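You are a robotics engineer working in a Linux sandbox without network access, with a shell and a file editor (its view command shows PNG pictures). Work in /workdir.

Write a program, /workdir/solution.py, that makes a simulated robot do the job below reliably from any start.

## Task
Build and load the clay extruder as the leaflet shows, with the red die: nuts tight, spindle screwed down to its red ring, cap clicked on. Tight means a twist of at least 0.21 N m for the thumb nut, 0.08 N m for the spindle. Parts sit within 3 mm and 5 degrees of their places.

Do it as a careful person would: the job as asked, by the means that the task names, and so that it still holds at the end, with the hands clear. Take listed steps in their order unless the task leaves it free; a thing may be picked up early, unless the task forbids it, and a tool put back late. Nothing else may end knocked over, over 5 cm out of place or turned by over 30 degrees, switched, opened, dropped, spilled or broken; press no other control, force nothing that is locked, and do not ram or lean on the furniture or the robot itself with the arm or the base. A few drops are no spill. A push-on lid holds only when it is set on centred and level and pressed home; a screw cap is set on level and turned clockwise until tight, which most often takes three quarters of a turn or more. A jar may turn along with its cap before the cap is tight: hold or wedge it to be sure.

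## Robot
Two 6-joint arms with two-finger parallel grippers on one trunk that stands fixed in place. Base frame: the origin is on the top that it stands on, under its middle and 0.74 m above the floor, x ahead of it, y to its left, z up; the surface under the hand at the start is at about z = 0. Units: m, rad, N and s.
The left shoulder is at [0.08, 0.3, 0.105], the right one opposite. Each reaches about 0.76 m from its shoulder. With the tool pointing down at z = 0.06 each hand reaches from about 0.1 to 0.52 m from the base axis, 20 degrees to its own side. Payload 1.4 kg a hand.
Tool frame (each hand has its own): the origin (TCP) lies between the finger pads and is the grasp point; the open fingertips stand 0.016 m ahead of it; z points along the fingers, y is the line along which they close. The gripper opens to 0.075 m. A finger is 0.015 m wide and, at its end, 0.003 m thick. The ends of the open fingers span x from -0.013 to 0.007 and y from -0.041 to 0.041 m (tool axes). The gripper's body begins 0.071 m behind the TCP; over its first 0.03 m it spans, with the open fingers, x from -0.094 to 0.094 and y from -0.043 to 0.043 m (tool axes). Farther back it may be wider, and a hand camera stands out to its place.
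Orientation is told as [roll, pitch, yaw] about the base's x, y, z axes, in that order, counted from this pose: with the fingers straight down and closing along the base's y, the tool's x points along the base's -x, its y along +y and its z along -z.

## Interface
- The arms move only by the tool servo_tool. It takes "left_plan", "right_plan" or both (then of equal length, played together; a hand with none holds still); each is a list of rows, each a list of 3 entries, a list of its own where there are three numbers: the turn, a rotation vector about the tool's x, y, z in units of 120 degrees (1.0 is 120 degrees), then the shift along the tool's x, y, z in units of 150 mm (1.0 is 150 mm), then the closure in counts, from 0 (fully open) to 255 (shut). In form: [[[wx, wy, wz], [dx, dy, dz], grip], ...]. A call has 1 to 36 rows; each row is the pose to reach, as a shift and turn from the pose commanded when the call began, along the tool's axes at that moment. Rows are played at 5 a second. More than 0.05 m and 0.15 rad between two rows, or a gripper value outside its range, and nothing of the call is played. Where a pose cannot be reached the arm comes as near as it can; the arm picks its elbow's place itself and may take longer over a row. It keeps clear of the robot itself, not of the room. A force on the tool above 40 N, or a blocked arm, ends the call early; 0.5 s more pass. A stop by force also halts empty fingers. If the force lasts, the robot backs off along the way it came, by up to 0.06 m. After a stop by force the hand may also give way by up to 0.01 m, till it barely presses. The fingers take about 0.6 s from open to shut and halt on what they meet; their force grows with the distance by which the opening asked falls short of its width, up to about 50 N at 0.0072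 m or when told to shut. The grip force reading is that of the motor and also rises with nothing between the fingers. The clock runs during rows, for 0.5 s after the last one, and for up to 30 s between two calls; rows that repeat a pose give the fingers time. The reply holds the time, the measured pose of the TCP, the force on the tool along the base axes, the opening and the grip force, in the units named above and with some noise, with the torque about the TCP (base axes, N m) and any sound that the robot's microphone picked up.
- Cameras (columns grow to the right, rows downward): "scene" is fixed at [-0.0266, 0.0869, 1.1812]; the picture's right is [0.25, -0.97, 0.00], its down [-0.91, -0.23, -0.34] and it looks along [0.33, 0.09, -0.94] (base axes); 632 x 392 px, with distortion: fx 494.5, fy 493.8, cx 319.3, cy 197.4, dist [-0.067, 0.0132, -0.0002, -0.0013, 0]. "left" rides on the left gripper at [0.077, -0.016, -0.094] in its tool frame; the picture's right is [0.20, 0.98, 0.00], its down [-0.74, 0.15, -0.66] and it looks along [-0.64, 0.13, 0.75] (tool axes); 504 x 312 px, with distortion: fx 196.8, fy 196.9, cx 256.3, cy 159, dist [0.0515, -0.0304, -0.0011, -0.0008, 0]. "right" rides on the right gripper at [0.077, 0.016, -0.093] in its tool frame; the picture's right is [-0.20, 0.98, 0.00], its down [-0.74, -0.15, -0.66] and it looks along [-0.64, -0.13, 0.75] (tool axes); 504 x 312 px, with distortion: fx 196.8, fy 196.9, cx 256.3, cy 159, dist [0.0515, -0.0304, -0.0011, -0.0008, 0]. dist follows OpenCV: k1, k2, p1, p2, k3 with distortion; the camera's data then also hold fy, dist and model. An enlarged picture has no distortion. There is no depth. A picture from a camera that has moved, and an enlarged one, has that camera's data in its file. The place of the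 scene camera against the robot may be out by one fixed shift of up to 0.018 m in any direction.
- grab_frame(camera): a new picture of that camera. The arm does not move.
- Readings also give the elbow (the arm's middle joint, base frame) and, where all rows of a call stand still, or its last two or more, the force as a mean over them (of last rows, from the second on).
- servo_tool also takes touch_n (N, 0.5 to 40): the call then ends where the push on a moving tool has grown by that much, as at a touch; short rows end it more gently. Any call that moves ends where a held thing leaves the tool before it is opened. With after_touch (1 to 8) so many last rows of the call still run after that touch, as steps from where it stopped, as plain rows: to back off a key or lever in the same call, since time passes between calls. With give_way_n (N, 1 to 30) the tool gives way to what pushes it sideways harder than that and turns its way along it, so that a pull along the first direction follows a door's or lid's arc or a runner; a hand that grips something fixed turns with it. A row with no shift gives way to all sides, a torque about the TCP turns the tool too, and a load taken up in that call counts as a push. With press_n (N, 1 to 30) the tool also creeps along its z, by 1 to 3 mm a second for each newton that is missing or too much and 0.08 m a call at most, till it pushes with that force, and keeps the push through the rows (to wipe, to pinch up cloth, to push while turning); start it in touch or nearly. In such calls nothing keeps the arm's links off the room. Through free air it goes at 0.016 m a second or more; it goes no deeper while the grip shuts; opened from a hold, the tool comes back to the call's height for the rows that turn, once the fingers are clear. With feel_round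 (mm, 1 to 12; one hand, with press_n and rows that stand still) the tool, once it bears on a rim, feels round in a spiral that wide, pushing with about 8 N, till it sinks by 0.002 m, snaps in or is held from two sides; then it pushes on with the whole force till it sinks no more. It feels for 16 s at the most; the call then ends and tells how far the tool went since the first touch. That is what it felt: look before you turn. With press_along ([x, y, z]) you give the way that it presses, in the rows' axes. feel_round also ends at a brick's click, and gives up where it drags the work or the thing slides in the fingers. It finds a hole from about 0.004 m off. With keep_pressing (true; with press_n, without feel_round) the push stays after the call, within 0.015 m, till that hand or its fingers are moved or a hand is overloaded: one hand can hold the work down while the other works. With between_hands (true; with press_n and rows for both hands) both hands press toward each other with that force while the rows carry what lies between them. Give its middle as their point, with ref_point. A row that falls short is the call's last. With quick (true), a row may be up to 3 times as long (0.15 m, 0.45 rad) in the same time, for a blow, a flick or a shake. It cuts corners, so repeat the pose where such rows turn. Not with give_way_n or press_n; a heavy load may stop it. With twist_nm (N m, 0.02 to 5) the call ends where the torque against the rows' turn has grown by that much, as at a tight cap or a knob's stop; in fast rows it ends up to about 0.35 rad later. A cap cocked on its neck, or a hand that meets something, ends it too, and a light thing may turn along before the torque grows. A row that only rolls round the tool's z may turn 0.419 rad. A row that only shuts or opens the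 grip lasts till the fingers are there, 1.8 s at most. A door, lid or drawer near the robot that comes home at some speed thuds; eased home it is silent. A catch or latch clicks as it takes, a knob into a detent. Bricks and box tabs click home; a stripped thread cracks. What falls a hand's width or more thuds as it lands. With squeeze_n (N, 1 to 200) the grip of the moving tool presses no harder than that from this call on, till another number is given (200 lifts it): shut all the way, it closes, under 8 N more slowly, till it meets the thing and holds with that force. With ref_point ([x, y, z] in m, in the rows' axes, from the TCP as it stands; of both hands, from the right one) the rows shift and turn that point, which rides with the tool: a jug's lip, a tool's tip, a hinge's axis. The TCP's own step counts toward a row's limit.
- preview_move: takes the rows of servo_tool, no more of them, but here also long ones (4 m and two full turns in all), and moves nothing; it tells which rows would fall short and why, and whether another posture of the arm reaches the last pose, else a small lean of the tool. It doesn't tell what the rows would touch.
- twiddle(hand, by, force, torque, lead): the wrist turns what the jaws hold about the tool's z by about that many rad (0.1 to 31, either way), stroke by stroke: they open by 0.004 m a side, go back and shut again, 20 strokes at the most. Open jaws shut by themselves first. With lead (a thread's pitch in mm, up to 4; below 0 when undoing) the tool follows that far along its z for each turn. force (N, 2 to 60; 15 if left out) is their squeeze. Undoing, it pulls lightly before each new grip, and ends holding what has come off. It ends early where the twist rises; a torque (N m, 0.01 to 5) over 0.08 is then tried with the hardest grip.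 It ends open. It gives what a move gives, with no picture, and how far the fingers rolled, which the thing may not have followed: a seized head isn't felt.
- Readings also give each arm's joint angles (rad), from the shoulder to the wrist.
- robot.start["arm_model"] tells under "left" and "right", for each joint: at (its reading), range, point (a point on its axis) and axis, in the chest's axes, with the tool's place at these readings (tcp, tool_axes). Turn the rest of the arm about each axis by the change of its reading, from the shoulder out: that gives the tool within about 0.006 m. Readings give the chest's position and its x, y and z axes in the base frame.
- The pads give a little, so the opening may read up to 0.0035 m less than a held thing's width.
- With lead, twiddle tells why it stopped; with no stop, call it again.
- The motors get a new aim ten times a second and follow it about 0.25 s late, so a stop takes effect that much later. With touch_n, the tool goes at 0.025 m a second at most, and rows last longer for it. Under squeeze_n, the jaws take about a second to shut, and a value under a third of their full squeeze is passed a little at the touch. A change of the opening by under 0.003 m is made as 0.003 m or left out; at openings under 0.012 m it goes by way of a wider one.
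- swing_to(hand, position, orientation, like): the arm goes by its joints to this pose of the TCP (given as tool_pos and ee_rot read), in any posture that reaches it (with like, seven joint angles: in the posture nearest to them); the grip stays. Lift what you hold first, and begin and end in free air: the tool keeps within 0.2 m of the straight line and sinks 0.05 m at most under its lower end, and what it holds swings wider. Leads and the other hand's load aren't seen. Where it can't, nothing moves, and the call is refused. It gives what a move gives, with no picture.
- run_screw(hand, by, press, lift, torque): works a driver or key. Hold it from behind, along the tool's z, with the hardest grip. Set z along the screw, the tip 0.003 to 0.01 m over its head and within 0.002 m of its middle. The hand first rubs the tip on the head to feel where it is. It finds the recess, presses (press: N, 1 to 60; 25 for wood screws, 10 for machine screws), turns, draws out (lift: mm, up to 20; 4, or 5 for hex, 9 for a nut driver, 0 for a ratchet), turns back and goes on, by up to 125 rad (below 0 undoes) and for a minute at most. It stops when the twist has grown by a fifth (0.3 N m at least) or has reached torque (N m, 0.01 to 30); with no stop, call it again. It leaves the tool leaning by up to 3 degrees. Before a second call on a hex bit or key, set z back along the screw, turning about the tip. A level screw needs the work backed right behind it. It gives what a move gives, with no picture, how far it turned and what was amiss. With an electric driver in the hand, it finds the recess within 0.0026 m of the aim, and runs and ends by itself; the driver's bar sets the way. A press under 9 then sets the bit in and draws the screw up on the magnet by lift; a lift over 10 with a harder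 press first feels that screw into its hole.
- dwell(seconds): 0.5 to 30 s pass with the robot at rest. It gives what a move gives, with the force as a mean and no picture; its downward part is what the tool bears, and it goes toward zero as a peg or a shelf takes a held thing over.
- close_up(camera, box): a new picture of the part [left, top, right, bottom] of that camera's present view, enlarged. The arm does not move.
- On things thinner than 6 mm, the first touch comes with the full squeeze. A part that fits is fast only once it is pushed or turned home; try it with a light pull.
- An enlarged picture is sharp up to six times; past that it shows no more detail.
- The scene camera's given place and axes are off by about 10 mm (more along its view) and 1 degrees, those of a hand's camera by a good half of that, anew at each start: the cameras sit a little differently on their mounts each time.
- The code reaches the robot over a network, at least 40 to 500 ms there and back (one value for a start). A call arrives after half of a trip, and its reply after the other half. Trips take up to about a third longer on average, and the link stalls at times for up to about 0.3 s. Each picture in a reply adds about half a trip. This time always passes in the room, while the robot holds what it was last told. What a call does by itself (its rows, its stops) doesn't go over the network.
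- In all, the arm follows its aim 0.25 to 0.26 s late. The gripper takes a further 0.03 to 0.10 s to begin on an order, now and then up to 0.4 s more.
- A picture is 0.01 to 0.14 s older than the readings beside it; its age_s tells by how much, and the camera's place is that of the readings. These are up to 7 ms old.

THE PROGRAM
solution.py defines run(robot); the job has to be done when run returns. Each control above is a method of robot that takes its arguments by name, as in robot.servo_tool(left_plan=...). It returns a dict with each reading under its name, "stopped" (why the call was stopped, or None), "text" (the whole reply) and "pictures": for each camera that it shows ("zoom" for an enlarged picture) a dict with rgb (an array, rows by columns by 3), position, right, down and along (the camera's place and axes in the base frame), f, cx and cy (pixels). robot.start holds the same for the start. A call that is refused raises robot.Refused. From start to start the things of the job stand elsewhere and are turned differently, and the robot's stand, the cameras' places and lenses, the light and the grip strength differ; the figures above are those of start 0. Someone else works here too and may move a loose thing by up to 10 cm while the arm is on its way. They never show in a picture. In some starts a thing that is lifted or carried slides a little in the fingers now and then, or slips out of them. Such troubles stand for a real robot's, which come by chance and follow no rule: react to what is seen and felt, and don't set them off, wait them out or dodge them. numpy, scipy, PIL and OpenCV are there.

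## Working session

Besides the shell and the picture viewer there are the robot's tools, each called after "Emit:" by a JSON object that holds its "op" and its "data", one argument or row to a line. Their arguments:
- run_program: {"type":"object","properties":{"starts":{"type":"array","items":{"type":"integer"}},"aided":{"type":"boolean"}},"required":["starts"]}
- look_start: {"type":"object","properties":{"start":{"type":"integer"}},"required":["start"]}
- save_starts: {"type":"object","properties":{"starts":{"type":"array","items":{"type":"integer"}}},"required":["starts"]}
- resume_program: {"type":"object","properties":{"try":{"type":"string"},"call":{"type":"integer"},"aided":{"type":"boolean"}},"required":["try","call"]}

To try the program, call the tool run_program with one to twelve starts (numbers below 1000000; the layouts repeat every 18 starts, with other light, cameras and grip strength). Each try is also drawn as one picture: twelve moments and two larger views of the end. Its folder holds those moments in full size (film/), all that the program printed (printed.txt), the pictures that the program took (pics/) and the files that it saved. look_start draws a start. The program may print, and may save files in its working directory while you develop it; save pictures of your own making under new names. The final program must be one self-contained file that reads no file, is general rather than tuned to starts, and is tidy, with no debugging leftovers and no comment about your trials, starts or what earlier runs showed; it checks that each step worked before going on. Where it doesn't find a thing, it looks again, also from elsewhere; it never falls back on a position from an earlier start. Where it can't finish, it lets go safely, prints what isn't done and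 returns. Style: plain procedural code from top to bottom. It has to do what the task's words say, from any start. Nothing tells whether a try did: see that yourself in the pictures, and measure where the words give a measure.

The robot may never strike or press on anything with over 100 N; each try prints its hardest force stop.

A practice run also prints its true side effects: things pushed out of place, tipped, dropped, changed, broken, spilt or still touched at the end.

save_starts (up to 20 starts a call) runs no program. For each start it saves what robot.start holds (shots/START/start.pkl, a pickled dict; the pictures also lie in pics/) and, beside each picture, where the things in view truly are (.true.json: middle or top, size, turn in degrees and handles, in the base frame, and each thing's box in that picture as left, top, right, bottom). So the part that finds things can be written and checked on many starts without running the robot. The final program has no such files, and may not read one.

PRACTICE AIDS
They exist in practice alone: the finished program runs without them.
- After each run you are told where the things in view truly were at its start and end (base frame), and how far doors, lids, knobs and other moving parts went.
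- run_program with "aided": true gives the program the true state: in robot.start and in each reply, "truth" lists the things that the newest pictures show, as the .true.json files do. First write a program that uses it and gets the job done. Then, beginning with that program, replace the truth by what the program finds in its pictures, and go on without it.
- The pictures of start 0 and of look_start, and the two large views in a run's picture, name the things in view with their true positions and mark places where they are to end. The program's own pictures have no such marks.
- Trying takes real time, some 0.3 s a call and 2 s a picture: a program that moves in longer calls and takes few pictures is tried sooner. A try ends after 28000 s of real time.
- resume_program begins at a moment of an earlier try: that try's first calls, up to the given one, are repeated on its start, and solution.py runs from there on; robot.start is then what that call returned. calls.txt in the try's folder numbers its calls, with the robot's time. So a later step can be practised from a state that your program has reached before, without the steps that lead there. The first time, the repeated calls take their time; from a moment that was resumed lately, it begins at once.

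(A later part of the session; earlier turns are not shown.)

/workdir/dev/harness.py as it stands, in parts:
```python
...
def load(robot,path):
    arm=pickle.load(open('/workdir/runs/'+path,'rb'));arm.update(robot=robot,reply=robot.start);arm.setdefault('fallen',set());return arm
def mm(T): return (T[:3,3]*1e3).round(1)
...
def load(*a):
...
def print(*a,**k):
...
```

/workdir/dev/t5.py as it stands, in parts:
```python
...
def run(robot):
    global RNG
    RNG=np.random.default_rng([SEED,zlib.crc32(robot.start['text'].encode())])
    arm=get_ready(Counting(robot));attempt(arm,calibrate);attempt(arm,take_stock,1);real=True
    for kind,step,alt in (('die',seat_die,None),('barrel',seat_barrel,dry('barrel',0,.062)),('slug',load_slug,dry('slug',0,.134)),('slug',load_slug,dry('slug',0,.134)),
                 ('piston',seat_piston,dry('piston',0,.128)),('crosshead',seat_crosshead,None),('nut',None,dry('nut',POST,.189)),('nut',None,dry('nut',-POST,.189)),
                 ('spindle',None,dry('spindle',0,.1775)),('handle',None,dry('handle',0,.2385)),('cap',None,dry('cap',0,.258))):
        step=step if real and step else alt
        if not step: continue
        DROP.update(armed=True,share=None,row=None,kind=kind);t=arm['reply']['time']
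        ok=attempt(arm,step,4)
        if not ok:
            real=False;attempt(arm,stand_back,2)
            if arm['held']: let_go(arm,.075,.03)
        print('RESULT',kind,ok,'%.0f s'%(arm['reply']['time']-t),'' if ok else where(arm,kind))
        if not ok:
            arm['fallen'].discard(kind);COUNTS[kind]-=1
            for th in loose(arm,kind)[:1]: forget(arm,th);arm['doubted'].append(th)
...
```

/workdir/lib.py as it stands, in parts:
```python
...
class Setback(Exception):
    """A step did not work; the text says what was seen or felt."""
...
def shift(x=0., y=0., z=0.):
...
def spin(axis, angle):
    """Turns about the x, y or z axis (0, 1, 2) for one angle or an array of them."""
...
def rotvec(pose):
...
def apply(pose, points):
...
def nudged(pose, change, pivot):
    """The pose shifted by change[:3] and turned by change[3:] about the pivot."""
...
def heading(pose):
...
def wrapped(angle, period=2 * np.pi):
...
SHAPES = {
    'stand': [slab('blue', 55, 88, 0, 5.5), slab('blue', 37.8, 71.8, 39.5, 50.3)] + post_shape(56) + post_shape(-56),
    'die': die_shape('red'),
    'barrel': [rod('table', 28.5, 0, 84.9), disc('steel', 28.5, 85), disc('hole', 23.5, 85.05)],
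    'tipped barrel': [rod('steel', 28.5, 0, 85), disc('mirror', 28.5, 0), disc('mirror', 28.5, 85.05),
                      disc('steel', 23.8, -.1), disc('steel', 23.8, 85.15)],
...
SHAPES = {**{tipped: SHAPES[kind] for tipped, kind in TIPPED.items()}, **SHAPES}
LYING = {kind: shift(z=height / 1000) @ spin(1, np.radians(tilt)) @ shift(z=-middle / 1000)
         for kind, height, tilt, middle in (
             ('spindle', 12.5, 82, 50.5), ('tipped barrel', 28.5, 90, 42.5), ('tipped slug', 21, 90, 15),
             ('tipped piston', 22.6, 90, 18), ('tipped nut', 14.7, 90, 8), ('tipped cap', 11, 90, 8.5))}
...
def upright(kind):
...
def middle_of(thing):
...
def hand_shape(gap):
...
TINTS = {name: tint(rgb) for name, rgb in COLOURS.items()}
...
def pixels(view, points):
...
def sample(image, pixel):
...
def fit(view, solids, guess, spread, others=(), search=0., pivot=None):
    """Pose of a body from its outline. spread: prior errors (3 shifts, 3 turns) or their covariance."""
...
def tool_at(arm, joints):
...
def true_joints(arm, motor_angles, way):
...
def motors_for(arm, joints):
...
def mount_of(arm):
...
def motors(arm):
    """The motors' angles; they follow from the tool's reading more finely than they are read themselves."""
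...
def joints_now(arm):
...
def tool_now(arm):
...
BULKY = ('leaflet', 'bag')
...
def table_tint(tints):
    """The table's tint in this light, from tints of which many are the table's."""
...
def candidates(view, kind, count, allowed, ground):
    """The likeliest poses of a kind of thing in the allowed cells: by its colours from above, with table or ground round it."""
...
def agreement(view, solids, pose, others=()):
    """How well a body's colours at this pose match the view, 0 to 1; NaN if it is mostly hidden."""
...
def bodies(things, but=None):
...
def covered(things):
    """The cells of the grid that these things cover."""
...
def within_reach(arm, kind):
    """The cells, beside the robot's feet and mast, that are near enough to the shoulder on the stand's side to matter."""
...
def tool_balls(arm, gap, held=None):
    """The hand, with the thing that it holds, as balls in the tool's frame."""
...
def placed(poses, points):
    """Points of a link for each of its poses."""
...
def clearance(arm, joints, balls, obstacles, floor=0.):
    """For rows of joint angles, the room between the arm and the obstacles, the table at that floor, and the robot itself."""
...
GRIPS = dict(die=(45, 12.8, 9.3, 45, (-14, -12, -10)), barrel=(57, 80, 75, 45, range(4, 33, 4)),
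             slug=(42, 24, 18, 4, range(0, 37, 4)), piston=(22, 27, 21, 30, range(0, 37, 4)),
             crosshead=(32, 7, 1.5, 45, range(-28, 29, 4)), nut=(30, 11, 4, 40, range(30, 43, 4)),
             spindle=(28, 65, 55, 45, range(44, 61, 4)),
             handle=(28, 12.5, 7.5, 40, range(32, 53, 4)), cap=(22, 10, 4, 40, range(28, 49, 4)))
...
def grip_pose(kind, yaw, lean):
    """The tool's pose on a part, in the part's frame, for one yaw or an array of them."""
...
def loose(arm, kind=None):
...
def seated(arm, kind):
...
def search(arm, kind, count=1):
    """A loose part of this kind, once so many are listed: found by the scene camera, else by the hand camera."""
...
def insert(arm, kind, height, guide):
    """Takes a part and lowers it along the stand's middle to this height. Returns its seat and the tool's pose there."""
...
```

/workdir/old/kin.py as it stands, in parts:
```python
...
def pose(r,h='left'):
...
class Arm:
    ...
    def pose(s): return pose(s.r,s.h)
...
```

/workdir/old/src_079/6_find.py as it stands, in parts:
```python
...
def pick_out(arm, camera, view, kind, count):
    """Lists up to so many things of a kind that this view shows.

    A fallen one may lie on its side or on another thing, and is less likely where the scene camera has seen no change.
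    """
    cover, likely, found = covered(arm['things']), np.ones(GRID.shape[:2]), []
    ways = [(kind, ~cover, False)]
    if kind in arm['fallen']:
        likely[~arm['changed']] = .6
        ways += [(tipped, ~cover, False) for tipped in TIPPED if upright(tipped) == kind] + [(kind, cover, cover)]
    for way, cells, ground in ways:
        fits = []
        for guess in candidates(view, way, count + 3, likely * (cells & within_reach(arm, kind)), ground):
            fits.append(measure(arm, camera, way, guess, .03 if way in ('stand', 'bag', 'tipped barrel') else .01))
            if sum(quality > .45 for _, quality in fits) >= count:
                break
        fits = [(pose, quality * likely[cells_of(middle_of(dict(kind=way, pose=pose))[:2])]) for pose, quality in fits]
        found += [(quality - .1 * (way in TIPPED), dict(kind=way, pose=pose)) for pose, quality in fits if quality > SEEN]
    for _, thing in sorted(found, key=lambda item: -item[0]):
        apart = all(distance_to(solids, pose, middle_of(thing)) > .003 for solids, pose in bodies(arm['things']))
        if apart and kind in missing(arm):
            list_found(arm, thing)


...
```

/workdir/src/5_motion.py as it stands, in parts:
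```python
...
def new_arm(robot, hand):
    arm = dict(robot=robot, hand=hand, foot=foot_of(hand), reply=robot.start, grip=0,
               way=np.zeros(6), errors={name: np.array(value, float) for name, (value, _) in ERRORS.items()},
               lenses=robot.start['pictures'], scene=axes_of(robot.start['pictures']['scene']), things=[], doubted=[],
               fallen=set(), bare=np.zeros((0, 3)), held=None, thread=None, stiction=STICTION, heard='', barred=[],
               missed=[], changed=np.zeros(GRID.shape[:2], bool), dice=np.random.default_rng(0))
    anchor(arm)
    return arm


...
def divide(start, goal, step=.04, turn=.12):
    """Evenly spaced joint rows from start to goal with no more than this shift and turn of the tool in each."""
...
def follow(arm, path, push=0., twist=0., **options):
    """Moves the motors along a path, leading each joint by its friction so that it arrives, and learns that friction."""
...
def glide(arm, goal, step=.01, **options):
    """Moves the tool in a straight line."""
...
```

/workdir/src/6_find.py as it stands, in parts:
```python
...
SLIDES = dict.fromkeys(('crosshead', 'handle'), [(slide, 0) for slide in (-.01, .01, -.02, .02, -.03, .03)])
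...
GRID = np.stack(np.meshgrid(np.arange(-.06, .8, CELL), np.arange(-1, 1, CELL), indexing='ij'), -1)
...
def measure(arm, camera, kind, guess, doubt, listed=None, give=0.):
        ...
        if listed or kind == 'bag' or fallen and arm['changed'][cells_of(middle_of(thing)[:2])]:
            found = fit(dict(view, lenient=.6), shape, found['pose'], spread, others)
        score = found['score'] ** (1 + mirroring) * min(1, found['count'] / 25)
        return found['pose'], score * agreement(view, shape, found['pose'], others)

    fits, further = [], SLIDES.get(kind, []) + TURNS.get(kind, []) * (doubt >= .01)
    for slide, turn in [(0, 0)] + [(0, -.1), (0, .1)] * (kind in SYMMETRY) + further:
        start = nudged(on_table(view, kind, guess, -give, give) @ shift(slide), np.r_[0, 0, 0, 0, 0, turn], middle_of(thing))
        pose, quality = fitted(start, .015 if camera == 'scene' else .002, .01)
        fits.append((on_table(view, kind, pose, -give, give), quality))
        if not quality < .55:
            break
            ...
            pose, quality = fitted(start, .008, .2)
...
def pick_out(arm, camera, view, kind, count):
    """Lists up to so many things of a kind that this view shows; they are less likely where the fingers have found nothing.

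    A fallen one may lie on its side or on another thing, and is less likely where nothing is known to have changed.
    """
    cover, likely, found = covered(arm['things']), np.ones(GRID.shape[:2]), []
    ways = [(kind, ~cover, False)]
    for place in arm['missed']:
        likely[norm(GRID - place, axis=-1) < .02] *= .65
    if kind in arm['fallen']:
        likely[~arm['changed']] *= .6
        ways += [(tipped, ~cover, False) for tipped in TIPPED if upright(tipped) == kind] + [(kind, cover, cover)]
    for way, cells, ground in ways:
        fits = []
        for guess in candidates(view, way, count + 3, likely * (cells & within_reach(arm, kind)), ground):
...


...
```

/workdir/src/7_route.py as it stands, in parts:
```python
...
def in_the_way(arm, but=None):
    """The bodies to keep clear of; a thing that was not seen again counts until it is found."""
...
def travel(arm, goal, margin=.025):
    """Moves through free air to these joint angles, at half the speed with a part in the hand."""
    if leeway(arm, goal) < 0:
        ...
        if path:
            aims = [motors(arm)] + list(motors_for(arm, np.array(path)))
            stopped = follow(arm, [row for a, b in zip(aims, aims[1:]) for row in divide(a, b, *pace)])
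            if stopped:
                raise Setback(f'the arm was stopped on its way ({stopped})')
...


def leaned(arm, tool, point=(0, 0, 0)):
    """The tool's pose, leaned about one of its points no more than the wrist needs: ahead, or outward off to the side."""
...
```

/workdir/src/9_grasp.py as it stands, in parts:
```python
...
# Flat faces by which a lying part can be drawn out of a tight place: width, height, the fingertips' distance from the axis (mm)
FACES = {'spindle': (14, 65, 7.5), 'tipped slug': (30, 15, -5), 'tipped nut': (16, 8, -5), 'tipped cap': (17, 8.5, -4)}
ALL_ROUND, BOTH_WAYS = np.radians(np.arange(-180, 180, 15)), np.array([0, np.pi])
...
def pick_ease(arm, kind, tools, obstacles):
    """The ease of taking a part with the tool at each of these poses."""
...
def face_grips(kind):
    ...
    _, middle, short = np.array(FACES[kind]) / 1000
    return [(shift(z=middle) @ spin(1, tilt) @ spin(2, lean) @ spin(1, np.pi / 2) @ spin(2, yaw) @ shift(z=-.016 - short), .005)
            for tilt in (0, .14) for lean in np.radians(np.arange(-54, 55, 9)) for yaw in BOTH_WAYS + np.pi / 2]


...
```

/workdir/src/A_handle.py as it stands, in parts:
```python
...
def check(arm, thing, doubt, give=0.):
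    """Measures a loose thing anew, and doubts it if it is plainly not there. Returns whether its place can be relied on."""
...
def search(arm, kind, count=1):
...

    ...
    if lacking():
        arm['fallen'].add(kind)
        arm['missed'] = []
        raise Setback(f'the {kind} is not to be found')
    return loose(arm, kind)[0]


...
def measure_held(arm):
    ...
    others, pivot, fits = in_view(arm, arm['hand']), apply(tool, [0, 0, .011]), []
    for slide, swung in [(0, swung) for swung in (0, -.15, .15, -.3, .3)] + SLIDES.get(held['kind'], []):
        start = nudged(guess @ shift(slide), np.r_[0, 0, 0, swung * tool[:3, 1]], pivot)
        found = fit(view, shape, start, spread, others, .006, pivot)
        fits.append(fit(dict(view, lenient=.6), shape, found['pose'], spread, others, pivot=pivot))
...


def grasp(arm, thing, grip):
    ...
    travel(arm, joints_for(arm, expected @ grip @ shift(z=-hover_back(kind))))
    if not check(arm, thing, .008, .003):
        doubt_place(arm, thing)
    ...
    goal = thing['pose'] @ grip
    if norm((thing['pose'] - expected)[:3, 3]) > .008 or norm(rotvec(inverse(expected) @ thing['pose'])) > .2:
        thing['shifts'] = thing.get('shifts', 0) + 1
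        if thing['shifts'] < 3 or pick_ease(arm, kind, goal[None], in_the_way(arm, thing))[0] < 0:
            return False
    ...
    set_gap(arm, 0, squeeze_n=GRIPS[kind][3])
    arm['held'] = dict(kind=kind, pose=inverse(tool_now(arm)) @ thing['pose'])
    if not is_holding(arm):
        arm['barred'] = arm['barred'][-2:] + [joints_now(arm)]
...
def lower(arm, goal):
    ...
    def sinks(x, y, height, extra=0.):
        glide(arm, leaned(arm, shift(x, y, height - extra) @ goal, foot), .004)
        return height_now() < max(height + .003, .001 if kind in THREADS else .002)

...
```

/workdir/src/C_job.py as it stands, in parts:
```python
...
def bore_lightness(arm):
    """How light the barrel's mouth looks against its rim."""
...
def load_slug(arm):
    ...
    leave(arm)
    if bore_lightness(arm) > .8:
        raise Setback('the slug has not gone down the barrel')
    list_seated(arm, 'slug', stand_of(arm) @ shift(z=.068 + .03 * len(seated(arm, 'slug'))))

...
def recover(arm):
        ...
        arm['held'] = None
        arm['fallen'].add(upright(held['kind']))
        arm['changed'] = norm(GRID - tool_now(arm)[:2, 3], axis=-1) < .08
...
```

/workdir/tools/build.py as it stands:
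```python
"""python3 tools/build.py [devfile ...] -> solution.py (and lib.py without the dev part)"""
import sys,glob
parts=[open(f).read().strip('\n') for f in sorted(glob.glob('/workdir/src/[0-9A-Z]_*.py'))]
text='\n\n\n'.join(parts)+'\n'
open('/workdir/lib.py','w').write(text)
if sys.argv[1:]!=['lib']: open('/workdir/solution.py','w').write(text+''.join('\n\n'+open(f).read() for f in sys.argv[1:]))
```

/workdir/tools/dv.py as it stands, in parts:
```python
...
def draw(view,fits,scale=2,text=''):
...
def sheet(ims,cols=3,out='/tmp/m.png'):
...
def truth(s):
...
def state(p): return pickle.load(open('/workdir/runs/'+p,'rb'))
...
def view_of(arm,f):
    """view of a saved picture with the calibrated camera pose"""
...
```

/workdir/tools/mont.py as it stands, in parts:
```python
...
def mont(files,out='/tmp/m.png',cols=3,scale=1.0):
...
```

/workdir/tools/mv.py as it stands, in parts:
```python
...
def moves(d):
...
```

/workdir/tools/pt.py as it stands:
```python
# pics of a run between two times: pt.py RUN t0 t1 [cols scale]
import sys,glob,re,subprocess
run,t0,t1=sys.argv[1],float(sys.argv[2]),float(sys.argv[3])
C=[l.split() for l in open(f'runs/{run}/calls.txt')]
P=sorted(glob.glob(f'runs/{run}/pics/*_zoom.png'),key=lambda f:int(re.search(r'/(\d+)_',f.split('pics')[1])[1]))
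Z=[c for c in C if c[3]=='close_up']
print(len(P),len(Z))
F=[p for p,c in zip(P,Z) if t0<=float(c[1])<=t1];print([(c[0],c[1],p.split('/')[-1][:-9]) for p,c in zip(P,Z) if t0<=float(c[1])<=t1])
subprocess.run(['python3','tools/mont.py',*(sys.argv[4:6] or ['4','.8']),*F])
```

```bash
cd /workdir && python3 tools/build.py lib >/dev/null; python3 - <<'E'
import glob,re,sys;sys.path.insert(0,'tools')
from dv import *
from collections import defaultdict
R=defaultdict(list)
for d in [d for p in ('057','059','080') for d in glob.glob(f'runs/{p}_start*')]:
    L=open(d+'/log.txt').read().split('\n')
    for a,b in zip(L,L[1:]):
        m=re.search(r'held \d+ (\w+) gap .* fit ([\d.]+)/\d+ \[(.*?)\] lean ([-\d.]+)',a);g=re.search(r'grasp \d+ (\w+) True lean (\d+) \[(.*?)\]',b)
        if m and g and float(m[2])>.7 and m[1] not in('spindle','crosshead','handle'):
            k=m[1];c=np.array(m[3].split(),float);lean=np.radians(float(g[2]))*np.sign(float(m[4]));p=np.array(g[3].split(),float)
            P=inverse(grip_pose(k,0,lean));nom=apply(P,[0,0,GRIPS[k][1]/1000])*1e3
            R[k].append((p[2],-(c-nom)@P[:3,2],np.hypot(p[0]-60,abs(p[1])-300)))
for k,v in R.items():
    v=np.array(v);cl=v[:,0]<=-2.95
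    print(k,len(v),'too high by: clipped',cl.sum(),np.percentile(v[cl,1],[10,50,90]) if cl.any() else '','free',np.percentile(v[~cl,1],[10,50,90]),'max',v[:,1].max().round(1),'corr reach/dz %.2f'%np.corrcoef(v[:,0],v[:,2])[0,1])
E
grep -h -B3 -A3 "held.*handle.*fit 0\.[0-3]" runs/05[79]_*/log.txt runs/080_*/log.txt | grep "held\|grasp\|lower" | cut -c1-110 | head -14
```

```text
die 31 too high by: clipped 0  free [0.19 0.73 1.21] max 2.4 corr reach/dz -0.73
barrel 37 too high by: clipped 9 [0.02 0.75 2.27] free [-2.36 -0.24  0.96] max 2.9 corr reach/dz -0.48
slug 50 too high by: clipped 19 [-2.79 -1.08  1.29] free [-2.45 -0.89  0.06] max 1.7 corr reach/dz -0.49
piston 41 too high by: clipped 9 [-1.13  0.32  2.41] free [-2.4  -0.14  1.51] max 2.7 corr reach/dz -0.18
nut 71 too high by: clipped 13 [-1.79  0.07  1.71] free [-1.35 -0.44  0.74] max 3.1 corr reach/dz -0.43
cap 32 too high by: clipped 2 [-0.5   0.31  1.11] free [-1.79 -1.04  0.02] max 1.3 corr reach/dz -0.31
  held 1896 handle gap 25.8 fit 0.18/19 [-1.  -0.8 14.2] lean -24.2 side -0.3 
  grasp 1879 handle True lean 24 [189.6 232.4  -0.6] at -1 yaw 151  gap 25.8
  held 1934 handle gap 26.9 fit 1.00/154 [-0.6  0.3 17.4] lean 40.5 side 0.7 
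  held 1844 handle gap 26.1 fit 0.34/25 [-0.6  0.6 13.4] lean -24.2 side 0.3 
  grasp 1824 handle True lean 24 [189.2 232.4  -1.2] at -1 yaw 151  gap 26.1
  held 1862 handle gap 26.0 fit 0.36/27 [-1.8  0.2 13. ] lean -24.4 side 0.2 
  grasp 1844 handle True lean 24 [189.  231.7  -0.5] at -1 yaw 151  gap 26.0
```

```bash
cd /workdir && cat > /tmp/t.py <<'E'
import sys;sys.path.insert(0,'tools')
from dv import *
arm=state('080_start94/state_05.pkl');D='runs/080_start94/pics/'
def setup(n):
    v=view_of(arm,D+'%d_zoom.png'%n);tool=v['pose']@inverse(mount_of(arm))
    return v,tool,bodies([t for t in arm['things'] if t['kind'] not in BULKY+('slug',)])+[(hand_shape(.041),tool)]
shape=SHAPES['slug'];held=inverse(grip_pose('slug',0,np.radians(12)));ims=[]
for n in (306,309,311):
    v,tool,others=setup(n);axes=np.kron(np.eye(2),tool[:3,:3]);spread=axes@np.diag(np.square([.003,.001,.003,.015,.08,.015]))@axes.T
    pivot=apply(tool,[0,0,.011]);fits=[]
    for out in (0,.004,.008):
      for sw in (0,-.15,.15,-.3,.3,-.45,.45):
        start=nudged(tool@held,np.r_[out*tool[:3,2],sw*tool[:3,1]],pivot)
        f=fit(v,shape,start,spread,others,.006,pivot);f=fit(dict(v,lenient=.6),shape,f['pose'],spread,others,pivot=pivot);fits.append(f)
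        P=inverse(tool)@f['pose']
        if n==309: print(out,sw,'%.2f/%d'%(f['score'],f['count']),apply(P,[0,0,.024])*1e3,'lean %.1f'%np.degrees(np.arctan2(-P[0,2],-P[2,2])))
    f=max(fits,key=lambda f:f['score']);ims.append(draw(v,[f],1))
    if n==306: held=inverse(tool)@f['pose']
sheet(ims)
E
python3 /tmp/t.py
```

```text
0 0 0.09/13 [ 0.32  2.2  12.99] lean 6.4
0 -0.15 0.09/13 [ 1.57  2.39 12.  ] lean 1.4
0 0.15 0.22/32 [ 3.26  0.29 14.55] lean 20.5
0 -0.3 0.08/11 [ 1.38  2.44 11.57] lean -7.1
0 0.3 0.10/14 [-2.49  2.    8.68] lean 24.0
0 -0.45 0.15/18 [-0.81  1.59 13.43] lean -15.6
0 0.45 0.95/102 [ 5.41  0.32 19.05] lean 17.8
0.004 0 0.98/105 [ 5.61  0.33 19.25] lean 16.0
0.004 -0.15 0.88/105 [ 6.83  0.52 19.29] lean 9.9
0.004 0.15 0.95/101 [ 5.44  0.31 19.1 ] lean 17.5
0.004 -0.3 0.14/21 [ 6.67  0.97 17.19] lean -4.9
0.004 0.3 0.96/103 [ 5.42  0.32 19.07] lean 17.7
0.004 -0.45 0.10/13 [-0.9   1.61 13.67] lean -16.3
0.004 0.45 0.97/104 [ 5.39  0.32 19.05] lean 17.9
0.008 0 0.98/105 [ 5.61  0.32 19.27] lean 16.0
0.008 -0.15 0.96/104 [ 6.11  0.39 19.47] lean 12.8
0.008 0.15 0.95/101 [ 5.44  0.31 19.1 ] lean 17.5
0.008 -0.3 0.86/93 [ 7.07  0.37 19.36] lean 8.5
0.008 0.3 0.96/103 [ 5.41  0.31 19.08] lean 17.6
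0.008 -0.45 0.80/82 [ 8.63  0.54 18.23] lean 5.6
0.008 0.45 0.97/104 [ 5.4   0.31 19.05] lean 17.8
```

View /tmp/m.png

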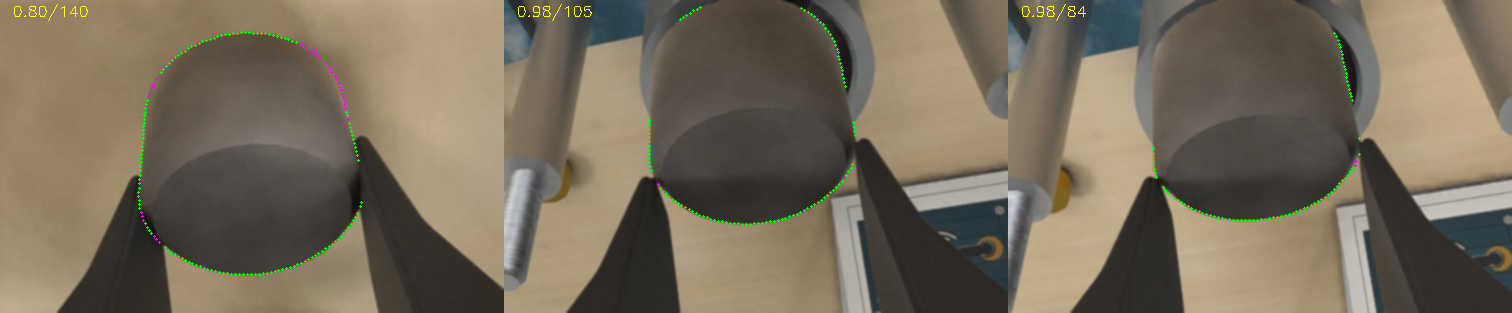

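```bash
cd /workdir && ls runs/080_start96/*.pkl | tr '\n' ' '; cat > /tmp/t.py <<'E'
import sys;sys.path.insert(0,'tools')
from dv import *
arm=state('080_start96/state_11.pkl');D='runs/080_start96/pics/'
sp=loose(arm,'spindle')[0];shape=SHAPES['spindle'];ims=[]
others=bodies([t for t in arm['things'] if t['kind'] not in BULKY and t is not sp])
print(middle_of(sp)*1e3)
for n in (755,763,769):
    v=view_of(arm,D+'%d_zoom.png'%n)
    for h in (.002,.01):
        spread=[.012,.012,h,.01,.01,.15]
        f=fit(v,shape,sp['pose'],spread,others,.012);f=fit(v,shape,f['pose'],spread,others,.003);g=fit(dict(v,lenient=.6),shape,f['pose'],spread,others)
        print(n,h,'%.2f %.2f agree %.2f'%(f['score'],g['score'],agreement(v,shape,g['pose'],others)),middle_of(dict(kind='spindle',pose=g['pose']))*1e3)
    ims.append(draw(v,[g],1))
    flat=pixels(v,apply(g['pose'],[[0,0,z] for z in np.linspace(.02,.1,30)]));t=sample(v['tint'],flat[None])[0];print('  tint-table',np.median(t,0)-table_tint(v['tint'].reshape(-1,3)),'expected',TINTS['steel']-TINTS['table'])
    if n==769:
        for k in (1,.65): print([ (middle_of(dict(kind='spindle',pose=c))*1e3).round() for c in candidates(v,'spindle',4,k*(~covered([t for t in arm['things'] if t is not sp])&within_reach(arm,'spindle')),False)])
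sheet(ims)
E
python3 /tmp/t.py;  python3 - <<'E'
import glob,re
run='080_start96'
C=[l.split() for l in open(f'/workdir/runs/{run}/calls.txt')]
P=sorted(glob.glob(f'/workdir/runs/{run}/pics/*_zoom.png'),key=lambda f:int(re.search(r'/(\d+)_',f.split('pics')[1])[1]))
Z=[c for c in C if c[3]=='close_up']
print([(p.split('/')[-1][:-9],c[1]) for p,c in zip(P,Z) if 1482<=float(c[1])<=1560])
E
```

```text
runs/080_start96/moves.pkl runs/080_start96/state_01.pkl runs/080_start96/state_02.pkl runs/080_start96/state_03.pkl runs/080_start96/state_04.pkl runs/080_start96/state_05.pkl runs/080_start96/state_06.pkl runs/080_start96/state_07.pkl runs/080_start96/state_08.pkl runs/080_start96/state_09.pkl runs/080_start96/state_10.pkl runs/080_start96/state_11.pkl runs/080_start96/state_12.pkl runs/080_start96/state_13.pkl [510.28  77.41  12.43]
755 0.002 0.38 0.76 agree 0.54 [515.86  74.26   3.52]
755 0.01 0.45 0.77 agree 0.55 [516.94  73.76   2.06]
  tint-table [-0.13  0.25  0.05] expected [-0.11  0.22 -0.02]
763 0.002 0.33 0.71 agree 0.62 [515.19  74.96   1.42]
763 0.01 0.53 0.75 agree 0.63 [517.45  75.29  -1.27]
  tint-table [-0.12  0.23 -0.04] expected [-0.11  0.22 -0.02]
769 0.002 0.49 0.59 agree 0.56 [506.72  74.29  10.61]
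769 0.01 0.70 0.83 agree 0.66 [516.24  74.14   0.36]
  tint-table [-0.11  0.22 -0.03] expected [-0.11  0.22 -0.02]
[array([503.,  70.,  12.]), array([553., 625.,  12.]), array([497.,  95.,  12.]), array([558., 310.,  12.])]
[array([503.,  70.,  12.]), array([553., 625.,  12.]), array([497.,  95.,  12.]), array([558., 310.,  12.])]
[('769', '1483.0'), ('770', '1485.0'), ('771', '1486.2'), ('772', '1487.2'), ('773', '1488.3'), ('776', '1496.7'), ('777', '1497.7'), ('778', '1498.7'), ('779', '1499.7'), ('780', '1500.7'), ('781', '1502.7'), ('782', '1503.6'), ('783', '1504.6'), ('784', '1505.4'), ('786', '1510.9'), ('787', '1511.8'), ('788', '1512.9'), ('789', '1513.9'), ('790', '1514.8'), ('791', '1517.1'), ('792', '1518.0'), ('793', '1518.9'), ('794', '1519.8'), ('797', '1525.3'), ('798', '1526.3'), ('799', '1526.7'), ('800', '1527.6'), ('801', '1528.1'), ('802', '1530.3'), ('803', '1531.4'), ('804', '1532.5'), ('805', '1533.5'), ('808', '1539.6'), ('809', '1540.6'), ('810', '1541.6'), ('811', '1542.6'), ('812', '1543.7'), ('813', '1546.0'), ('814', '1547.1'), ('815', '1548.3'), ('816', '1549.5'), ('819', '1558.6'), ('820', '1559.1')]
```

View /tmp/m.png

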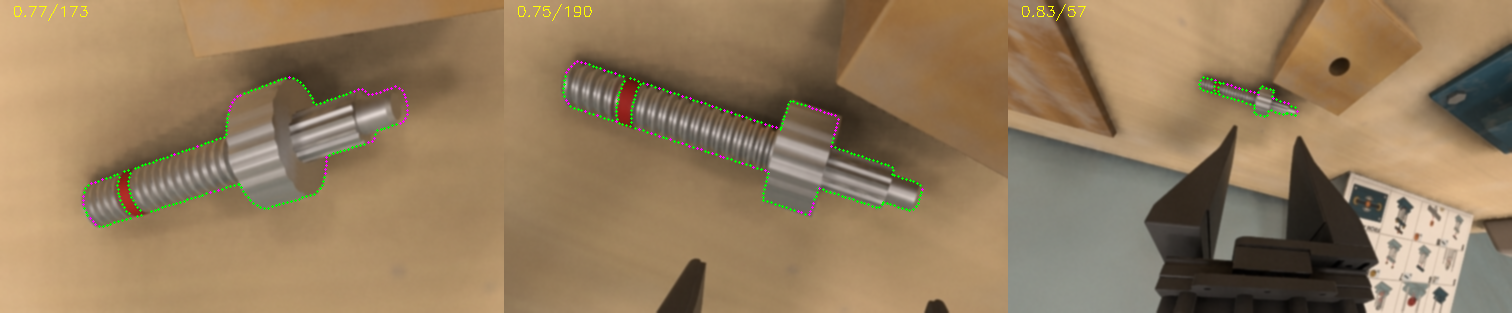

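```bash
cd /workdir && cat > /tmp/t.py <<'E'
import sys;sys.path.insert(0,'tools')
from dv import *
arm=state('080_start95/state_14.pkl')
M=[];f=open('runs/080_start95/moves.pkl','rb')
while True:
    try: M.append(pickle.load(f))
    except EOFError: break
for t in arm['things']:
    if t['kind'] in('block','cap','stand'): print(t['kind'],t['pose'][:3,3]*1e3,np.degrees(heading(t['pose'])).round())
for m in M:
    if 1990<m['t']<2032:
        print('move %.0f'%m['t'],len(m['path']),(m['r'] or '')[:30],'end',tool_at(arm,true_joints(arm,m['q1'],0))[:3,3]*1e3)
        if m['r']:
            for q in [m['q0'],*m['path'][:8],m['q1']]:
                j=true_joints(arm,q,0);T=tool_at(arm,j)
                print('   ',T[:3,3]*1e3,'lean %.0f'%np.degrees(np.arccos(-T[2,2])),{t['kind']:round(1e3*clearance(arm,j,tool_balls(arm,.037),bodies([t]),-1)[0]) for t in arm['things'] if t['kind'] in('block','cap','stand')})
E
python3 /tmp/t.py; grep "block\|cap" runs/080_start95/checks.txt | tail -8; python3 tools/pt.py 080_start95 1995 2032 4 .6 | cut -c1-300
```

```text
stand [ 365.86 -200.07    0.  ] 0.0
cap [ 501.32 -407.53    0.  ] 2.0
block [ 430.28 -400.58    0.  ] -0.0
move 1992 14  end [ 476.71 -394.78  134.13]
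move 2003 4  end [ 472.33 -406.16   52.47]
move 2005 20  end [ -57.18 -625.36  357.12]
move 2012 18  end [ 458.26 -409.24  181.13]
move 2023 4 stopped in row 6 (right hand): end [ 452.94 -403.45   53.41]
    [ 457.26 -409.04  179.7 ] lean 18 {'stand': 108, 'cap': 335, 'block': 127}
    [ 471.04 -412.2   148.19] lean 21 {'stand': 102, 'cap': 117, 'block': 96}
    [ 478.28 -413.19  115.96] lean 25 {'stand': 103, 'cap': 84, 'block': 65}
    [ 478.84 -412.07   84.13] lean 28 {'stand': 107, 'cap': 53, 'block': 36}
    [ 472.78 -408.94   53.77] lean 32 {'stand': 109, 'cap': 28, 'block': 11}
    [ 452.94 -403.45   53.41] lean 27 {'stand': 105, 'cap': 37, 'block': 2}
move 2026 4  end [ 439.82 -391.13  197.33]
1999 cap 0.012 0.65 -0.5 1.9 0.0
1999 block 0.012 nan 0.0 0.0 0.0
2005 cap 0.008 nan 3.6 -2.4 -3.0
2020 block 0.012 nan 0.0 0.0 0.0
2020 cap 0.012 0.67 -1.1 -1.5 0.0
2030 block 0.012 nan 0.0 0.0 0.0
2030 cap 0.012 0.62 0.4 2.7 0.0
2036 cap 0.008 nan 2.7 -1.8 -2.7
177 177
[('825', '1999.2', '893'), ('826', '1999.7', '894'), ('829', '2005.0', '897'), ('830', '2005.5', '898'), ('831', '2006.0', '899'), ('833', '2012.1', '901'), ('834', '2012.7', '902'), ('837', '2019.8', '905'), ('838', '2020.3', '906'), ('844', '2030.5', '912'), ('845', '2031.0', '913')]
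```

View /tmp/m.png

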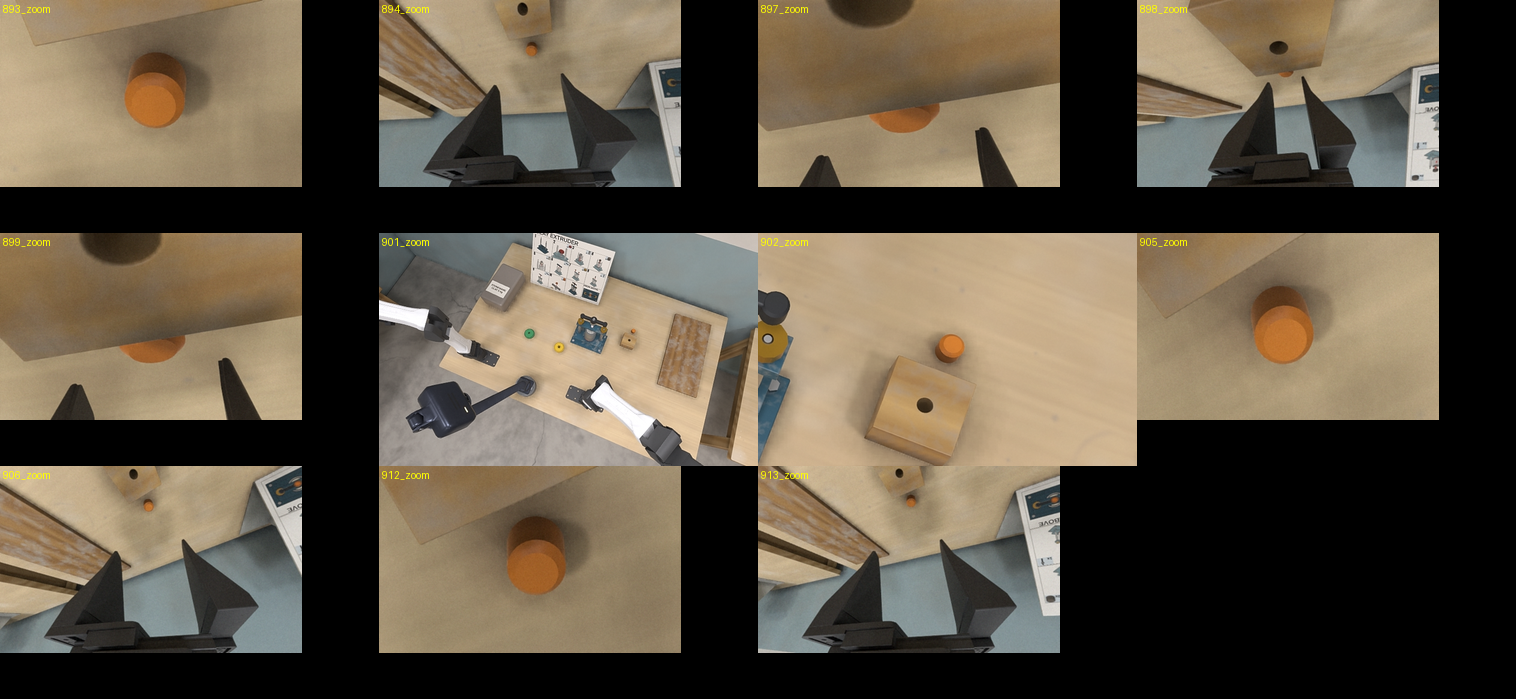

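```bash
cd /workdir && python3 - <<'E'
import sys;sys.path.insert(0,'tools');from sub import sub
sub('src/7_route.py','''    """Moves through free air to these joint angles, at half the speed with a part in the hand."""''','''    """Moves through free air to these joint angles, at half the speed with a part in the hand and slowly close by things."""''')
sub('src/7_route.py','''            aims = [motors(arm)] + list(motors_for(arm, np.array(path)))
            stopped = follow(arm, [row for a, b in zip(aims, aims[1:]) for row in divide(a, b, *pace)])
''','''            rows = [row for a, b in zip([joints_now(arm)] + path, path) for row in divide(a, b, *pace)]
            close = clearance(arm, rows, balls, in_the_way(arm), floor=-.02) < .04
            rows = [row for a, b, slow in zip([joints_now(arm)] + rows, rows, close)
                    for row in (divide(a, b, .016, .06) if slow else [b])]
            stopped = follow(arm, motors_for(arm, np.array(rows)))
''')
# held parts that slide
sub('src/A_handle.py','''    for slide, swung in [(0, swung) for swung in (0, -.15, .15, -.3, .3)] + SLIDES.get(held['kind'], []):
        start = nudged(guess @ shift(slide), np.r_[0, 0, 0, swung * tool[:3, 1]], pivot)
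''','''    slips = [(0, sunk, swung) for swung in (0, -.15, .15, -.3, .3) for sunk in (0, .005, .01)]
    for slide, sunk, swung in slips + [(slide, 0, 0) for slide, _ in SLIDES.get(held['kind'], [])]:
        start = nudged(guess @ shift(slide), np.r_[0, 0, -sunk, swung * tool[:3, 1]], pivot)
''')
sub('src/A_handle.py','''        glide(arm, leaned(arm, shift(x, y, height - extra) @ goal, foot), .004)
''','''        aim = leaned(arm, shift(x, y, height - extra) @ goal, foot)
        glide(arm, aim, .004)
        if norm(apply(tool_now(arm) - aim, foot)[:2]) > .006 + .003 * (kind == 'crosshead'):
            raise Setback(f'the {kind} goes in askew')
''')
sub('src/C_job.py',"    if bore_lightness(arm) > .8:\n        raise Setback('the slug","    if bore_lightness(arm) > .8:\n        raise Setback('the slug")
# the table's height far from the shoulder
sub('src/A_handle.py',"    if not check(arm, thing, .008, .003):","    reach = norm((expected - arm['foot'])[:2, 3])\n    if not check(arm, thing, .008, np.interp(reach, [.3, .5], [.003, .015])):  # far out, the arm's sag is little known")
sub('src/A_handle.py',"    if norm((thing['pose'] - expected)[:3, 3]) > .008 or norm(rotvec(inverse(expected) @ thing['pose'])) > .2:\n        thing['shifts'] = thing.get('shifts', 0) + 1\n        if thing['shifts'] < 3 or pick_ease(arm, kind, goal[None], in_the_way(arm, thing))[0] < 0:",
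"    thing['pose'][2, 3] = max(thing['pose'][2, 3], LYING.get(kind, np.eye(4))[2, 3])\n    if norm((thing['pose'] - expected)[:3, 3]) > .008 or norm(rotvec(inverse(expected) @ thing['pose'])) > .2:\n        thing['shifts'] = thing.get('shifts', 0) + 1\n        if thing['shifts'] < 3 or pick_ease(arm, kind, thing['pose'] @ grip[None], in_the_way(arm, thing))[0] < 0:")
sub('src/A_handle.py',"pose=inverse(tool_now(arm)) @ thing['pose'])\n    if not is_holding","pose=inverse(tool_now(arm)) @ goal @ inverse(grip))\n    if not is_holding")
sub('src/6_find.py',".015 if camera == 'scene' else .002, .01)",".015 if camera == 'scene' else .004, .01)")
sub('src/9_grasp.py',"'spindle': (14, 65, 7.5)","'spindle': (14, 65, 5.5)")
sub('src/9_grasp.py',"@ shift(z=-.016 - short), .005)","@ shift(z=-.016 - short), .008)")
# weights for fallen parts
sub('src/6_find.py','''    """Lists up to so many things of a kind that this view shows; they are less likely where the fingers have found nothing.

    A fallen one may lie on its side or on another thing, and is less likely where nothing is known to have changed.
    """''','''    """Lists up to so many things of a kind that this view shows.

    A fallen one may lie on its side or on another thing. It is less likely where nothing is known to have changed, and
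    where the fingers have found nothing.
    """''')
sub('src/6_find.py','''    for place in arm['missed']:
        likely[norm(GRID - place, axis=-1) < .02] *= .65
    if kind in arm['fallen']:
        likely[~arm['changed']] *= .6
''','''    if kind in arm['fallen']:
        likely[~arm['changed']] = arm['fallen'][kind]
        for place in arm['missed']:
            likely[norm(GRID - place, axis=-1) < .02] *= .65
''')
sub('src/A_handle.py',"        arm['fallen'].add(kind)\n        arm['missed'] = []\n","        arm['fallen'][kind], arm['missed'] = 1., []\n")
sub('src/C_job.py',"arm['fallen'].add(upright(held['kind']))","arm['fallen'][upright(held['kind'])] = .6")
sub('src/5_motion.py',"fallen=set()","fallen={}")
sub('dev/harness.py',"arm.setdefault('fallen',set())","arm['fallen']=dict.fromkeys(arm['fallen'],.6)")
sub('dev/t5.py',"arm['fallen'].discard(kind)","arm['fallen'].pop(kind,0)")
E
python3 - <<'E'
import glob,subprocess,os
os.chdir('/workdir')
F=[]
for r in ('080_start78','080_start91','080_start98'):
    F+=sorted(glob.glob(f'runs/{r}/fit_*_die.png'))[-4:]
subprocess.run(['python3','tools/mont.py','4','.7',*F])
E
```

```text
(no output)
```

View /tmp/m.png

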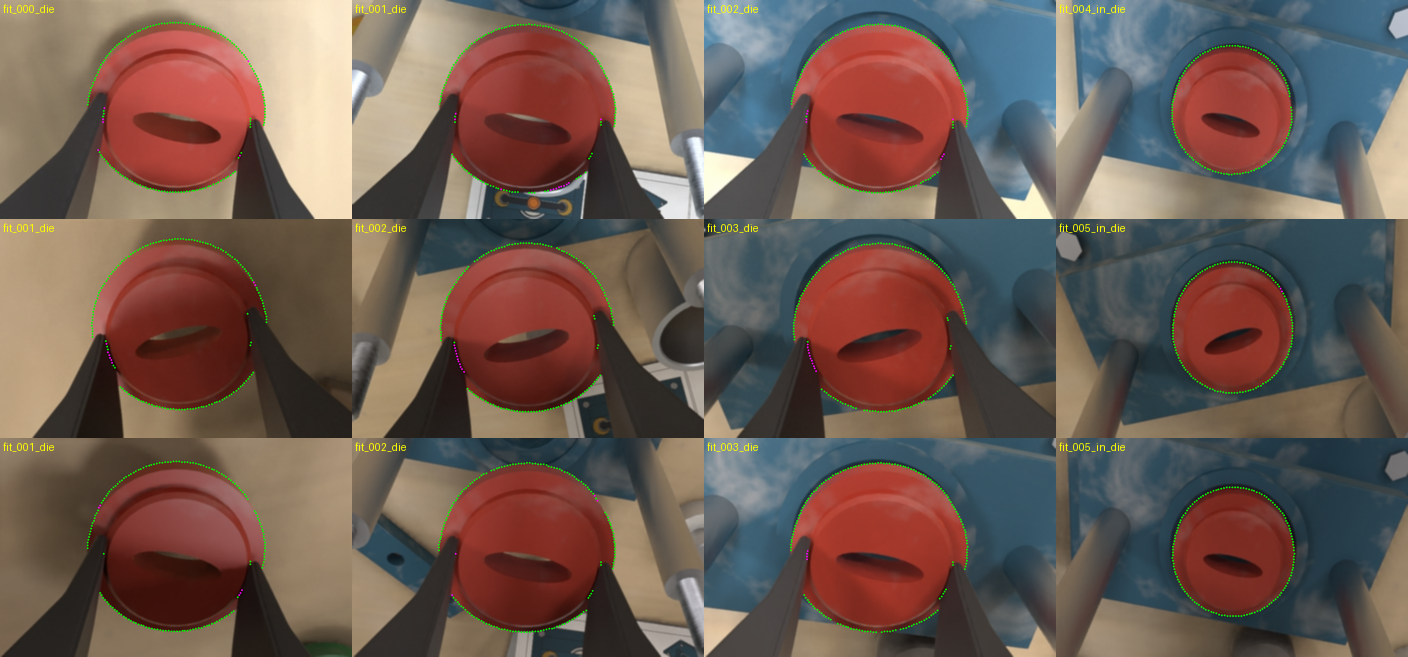

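```bash
cd /workdir && python3 tools/build.py lib >/dev/null; cat > tools/dieset.py <<'E'
import sys,re;sys.path.insert(0,'tools')
from dv import *
out=[]
for s in (78,84,90,91,92,93,94,95,96,97,98,99):
    run='080_start%d'%s;a2,a3=state(run+'/state_02.pkl'),state(run+'/state_03.pkl');t0,t1=a2['reply']['time'],a3['reply']['time']
    C=[l.split() for l in open(f'runs/{run}/calls.txt')];Z=[c for c in C if c[3]=='close_up']
    P=sorted(glob.glob(f'runs/{run}/pics/*_zoom.png'),key=lambda f:int(re.search(r'/(\d+)_',f.split('pics')[1])[1]))
    for p,c in zip(P,Z):
        if t0<float(c[1])<=t1+.1:
            v=view_of(a2,p);tool=v['pose']@inverse(mount_of(a2))
            if v['f']<300 or v['pose'][2,3]>.8: continue
            for tag,g in (('seat',seated(a3,'die')[0]['pose']),('hand',tool@inverse(grip_pose('die',0,-.2))),('table',loose(a2,'die')[0]['pose'])):
                if norm(pixels(v,g[:3,3])-v['size']/2)>60: continue
                f=fit(v,SHAPES['die'],g,[.004,.004,.003,.03,.03,.001],[(hand_shape(.045),tool)],.008)
                if f['score']>.75:
                    out.append((s,tag,dict(v,tint=None,smooth=v['smooth'].astype(np.float16)),f['pose']));break
pickle.dump(out,open('/tmp/dieset.pkl','wb'));print(len(out))
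E
python3 tools/dieset.py; cat > /tmp/t.py <<'E'
import sys;sys.path.insert(0,'tools')
from dv import *
S=pickle.load(open('/tmp/dieset.pkl','rb'))
def slot2(view,pose,a=.013,b=.0035,w=.0005,full=False):
    angles=np.arange(40)*np.pi/20
    rim=np.array([[((b+d)*np.cos(t),(a+d)*np.sin(t),.016) for t in angles] for d in (-w,w)])
    poses=np.array([pose@shift(x,y) for x in np.arange(-3,4)*.0004 for y in np.arange(-3,4)*.0004])
    yaws=np.radians(np.arange(-90,90,1.));sc=[]
    for yaw in yaws:
        pts=placed(poses@spin(2,yaw),rim.reshape(-1,3));t=np.log(sample(view['smooth'],pixels(view,pts))+10).reshape(49,2,40,3)
        sc.append(np.minimum(norm(t[:,0]-t[:,1],axis=-1),.25).mean(-1).max())
    sc=gaussian_filter1d(sc,1.5,mode='wrap')
    return sc.max() if full else pose@spin(2,yaws[sc.argmax()])
for x in S: x[2]['smooth']=x[2]['smooth'].astype(np.float32)
for a in (.012,.013,.014): print(a,[round(float(np.mean([slot2(v,p,a,b,full=True) for s,tag,v,p in S[::9]])),3) for b in (.003,.0035,.004,.0045)])
END={78:86,84:91,90:90,91:95,94:90,96:89,97:89,98:87,99:90}
for s in sorted({x[0] for x in S}):
    T=[t for k,t in truth(s) if k=='die'][0]
    print(s,'end',END.get(s,90)-90 if s in END else '?',' '.join('%s %.0f/%.0f'%(tag[0],*[np.degrees(wrapped(heading(f(v,p))-(heading(T) if tag=='table' else 0),np.pi)) for f in (slot_along_y,slot2)]) for s2,tag,v,p in S if s2==s))
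E
time python3 /tmp/t.py
```

```text
72
0.012 [0.19, 0.199, 0.206, 0.212]
0.013 [0.204, 0.212, 0.233, 0.238]
0.014 [0.203, 0.217, 0.243, 0.243]
78 end -4 t 2/-2 t 2/-3 h 67/63 h 0/-4 h -3/-6 s -2/3
84 end 1 t -0/3 t -6/-5 t -1/2 t 1/4 h -64/-63 h 2/-1 h 1/-2
90 end 0 t 0/3 t -1/-4 h -89/87 h 0/-6 h -3/-5 s -1/4
91 end 5 t -2/1 t -2/2 h -56/-51 h 5/3 h 4/2 s 4/2
92 end ? t 1/2 t 2/3 h -11/-8 h 0/-6 h -3/-5
93 end ? t 0/-5 t -2/-5 h 63/59 h -0/2 h 0/5Traceback (most recent call last):
  File "/tmp/t.py", line 18, in <module>
    T=[t for k,t in truth(s) if k=='die'][0]
      ~~~~~~~~~~~~~~~~~~~~~~~~~~~~~~~~~~~^^^
IndexError: list index out of range

real	0m6.303s
user	0m6.371s
sys	0m0.113s
```

```bash
cd /workdir && sed -i 's/^for a in (.012.*$/for a in (.013,.0135,.014,.0145,.015): print(a,[round(float(np.mean([slot2(v,p,a,b,.0004,full=True) for s,tag,v,p in S[::7]])),3) for b in (.0035,.004,.00425,.0045,.005)])/; s/T=\[t for k,t in truth(s) if k==.die.\]\[0\]/T=([t for k,t in truth(s) if k=="die"]+[np.eye(4)])[0]/; s/a=.013,b=.0035,w=.0005/a=.014,b=.0042,w=.0004/' /tmp/t.py; python3 /tmp/t.py
```

```text
0.013 [0.192, 0.213, 0.226, 0.228, 0.194]
0.0135 [0.195, 0.23, 0.238, 0.238, 0.194]
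0.014 [0.192, 0.228, 0.233, 0.23, 0.178]
0.0145 [0.176, 0.204, 0.205, 0.199, 0.16]
0.015 [0.164, 0.187, 0.187, 0.181, 0.151]
78 end -4 t 2/1 t 2/1 h 67/66 h 0/-2 h -3/-2 s -2/-2
84 end 1 t -0/-0 t -6/-0 t -1/1 t 1/-0 h -64/-62 h 2/2 h 1/2
90 end 0 t 0/-1 t -1/-1 h -89/-89 h 0/-2 h -3/-1 s -1/-0
91 end 5 t -2/-1 t -2/-1 h -56/-55 h 5/5 h 4/5 s 4/5
92 end ? t 1/1 t 2/1 h -11/-12 h 0/-2 h -3/-1
93 end ? t 0/-1 t -2/-1 h 63/63 h -0/1 h 0/1
94 end 0 t 22/22 t 21/22 h -1/-1 h 2/2 h 1/2 s 1/3
95 end ? t -2/1 t -0/-0 h 13/14 h 2/2 h 1/2
96 end -1 t 3/1 t 2/1 h 68/68 h 2/0 h -2/-1
97 end -1 t 2/-0 t 1/-0 t 3/-0 t 1/-0 t 1/-0 h 68/67 h 1/-1 h -2/-0 s -3/-2
98 end -3 t -1/-0 t 3/-0 h -27/-27 h -2/-3 h -6/-3 s -3/-2
99 end 0 t 1/-0 t -2/-0 h 32/32 h 1/1 h -1/0 s 1/1
```

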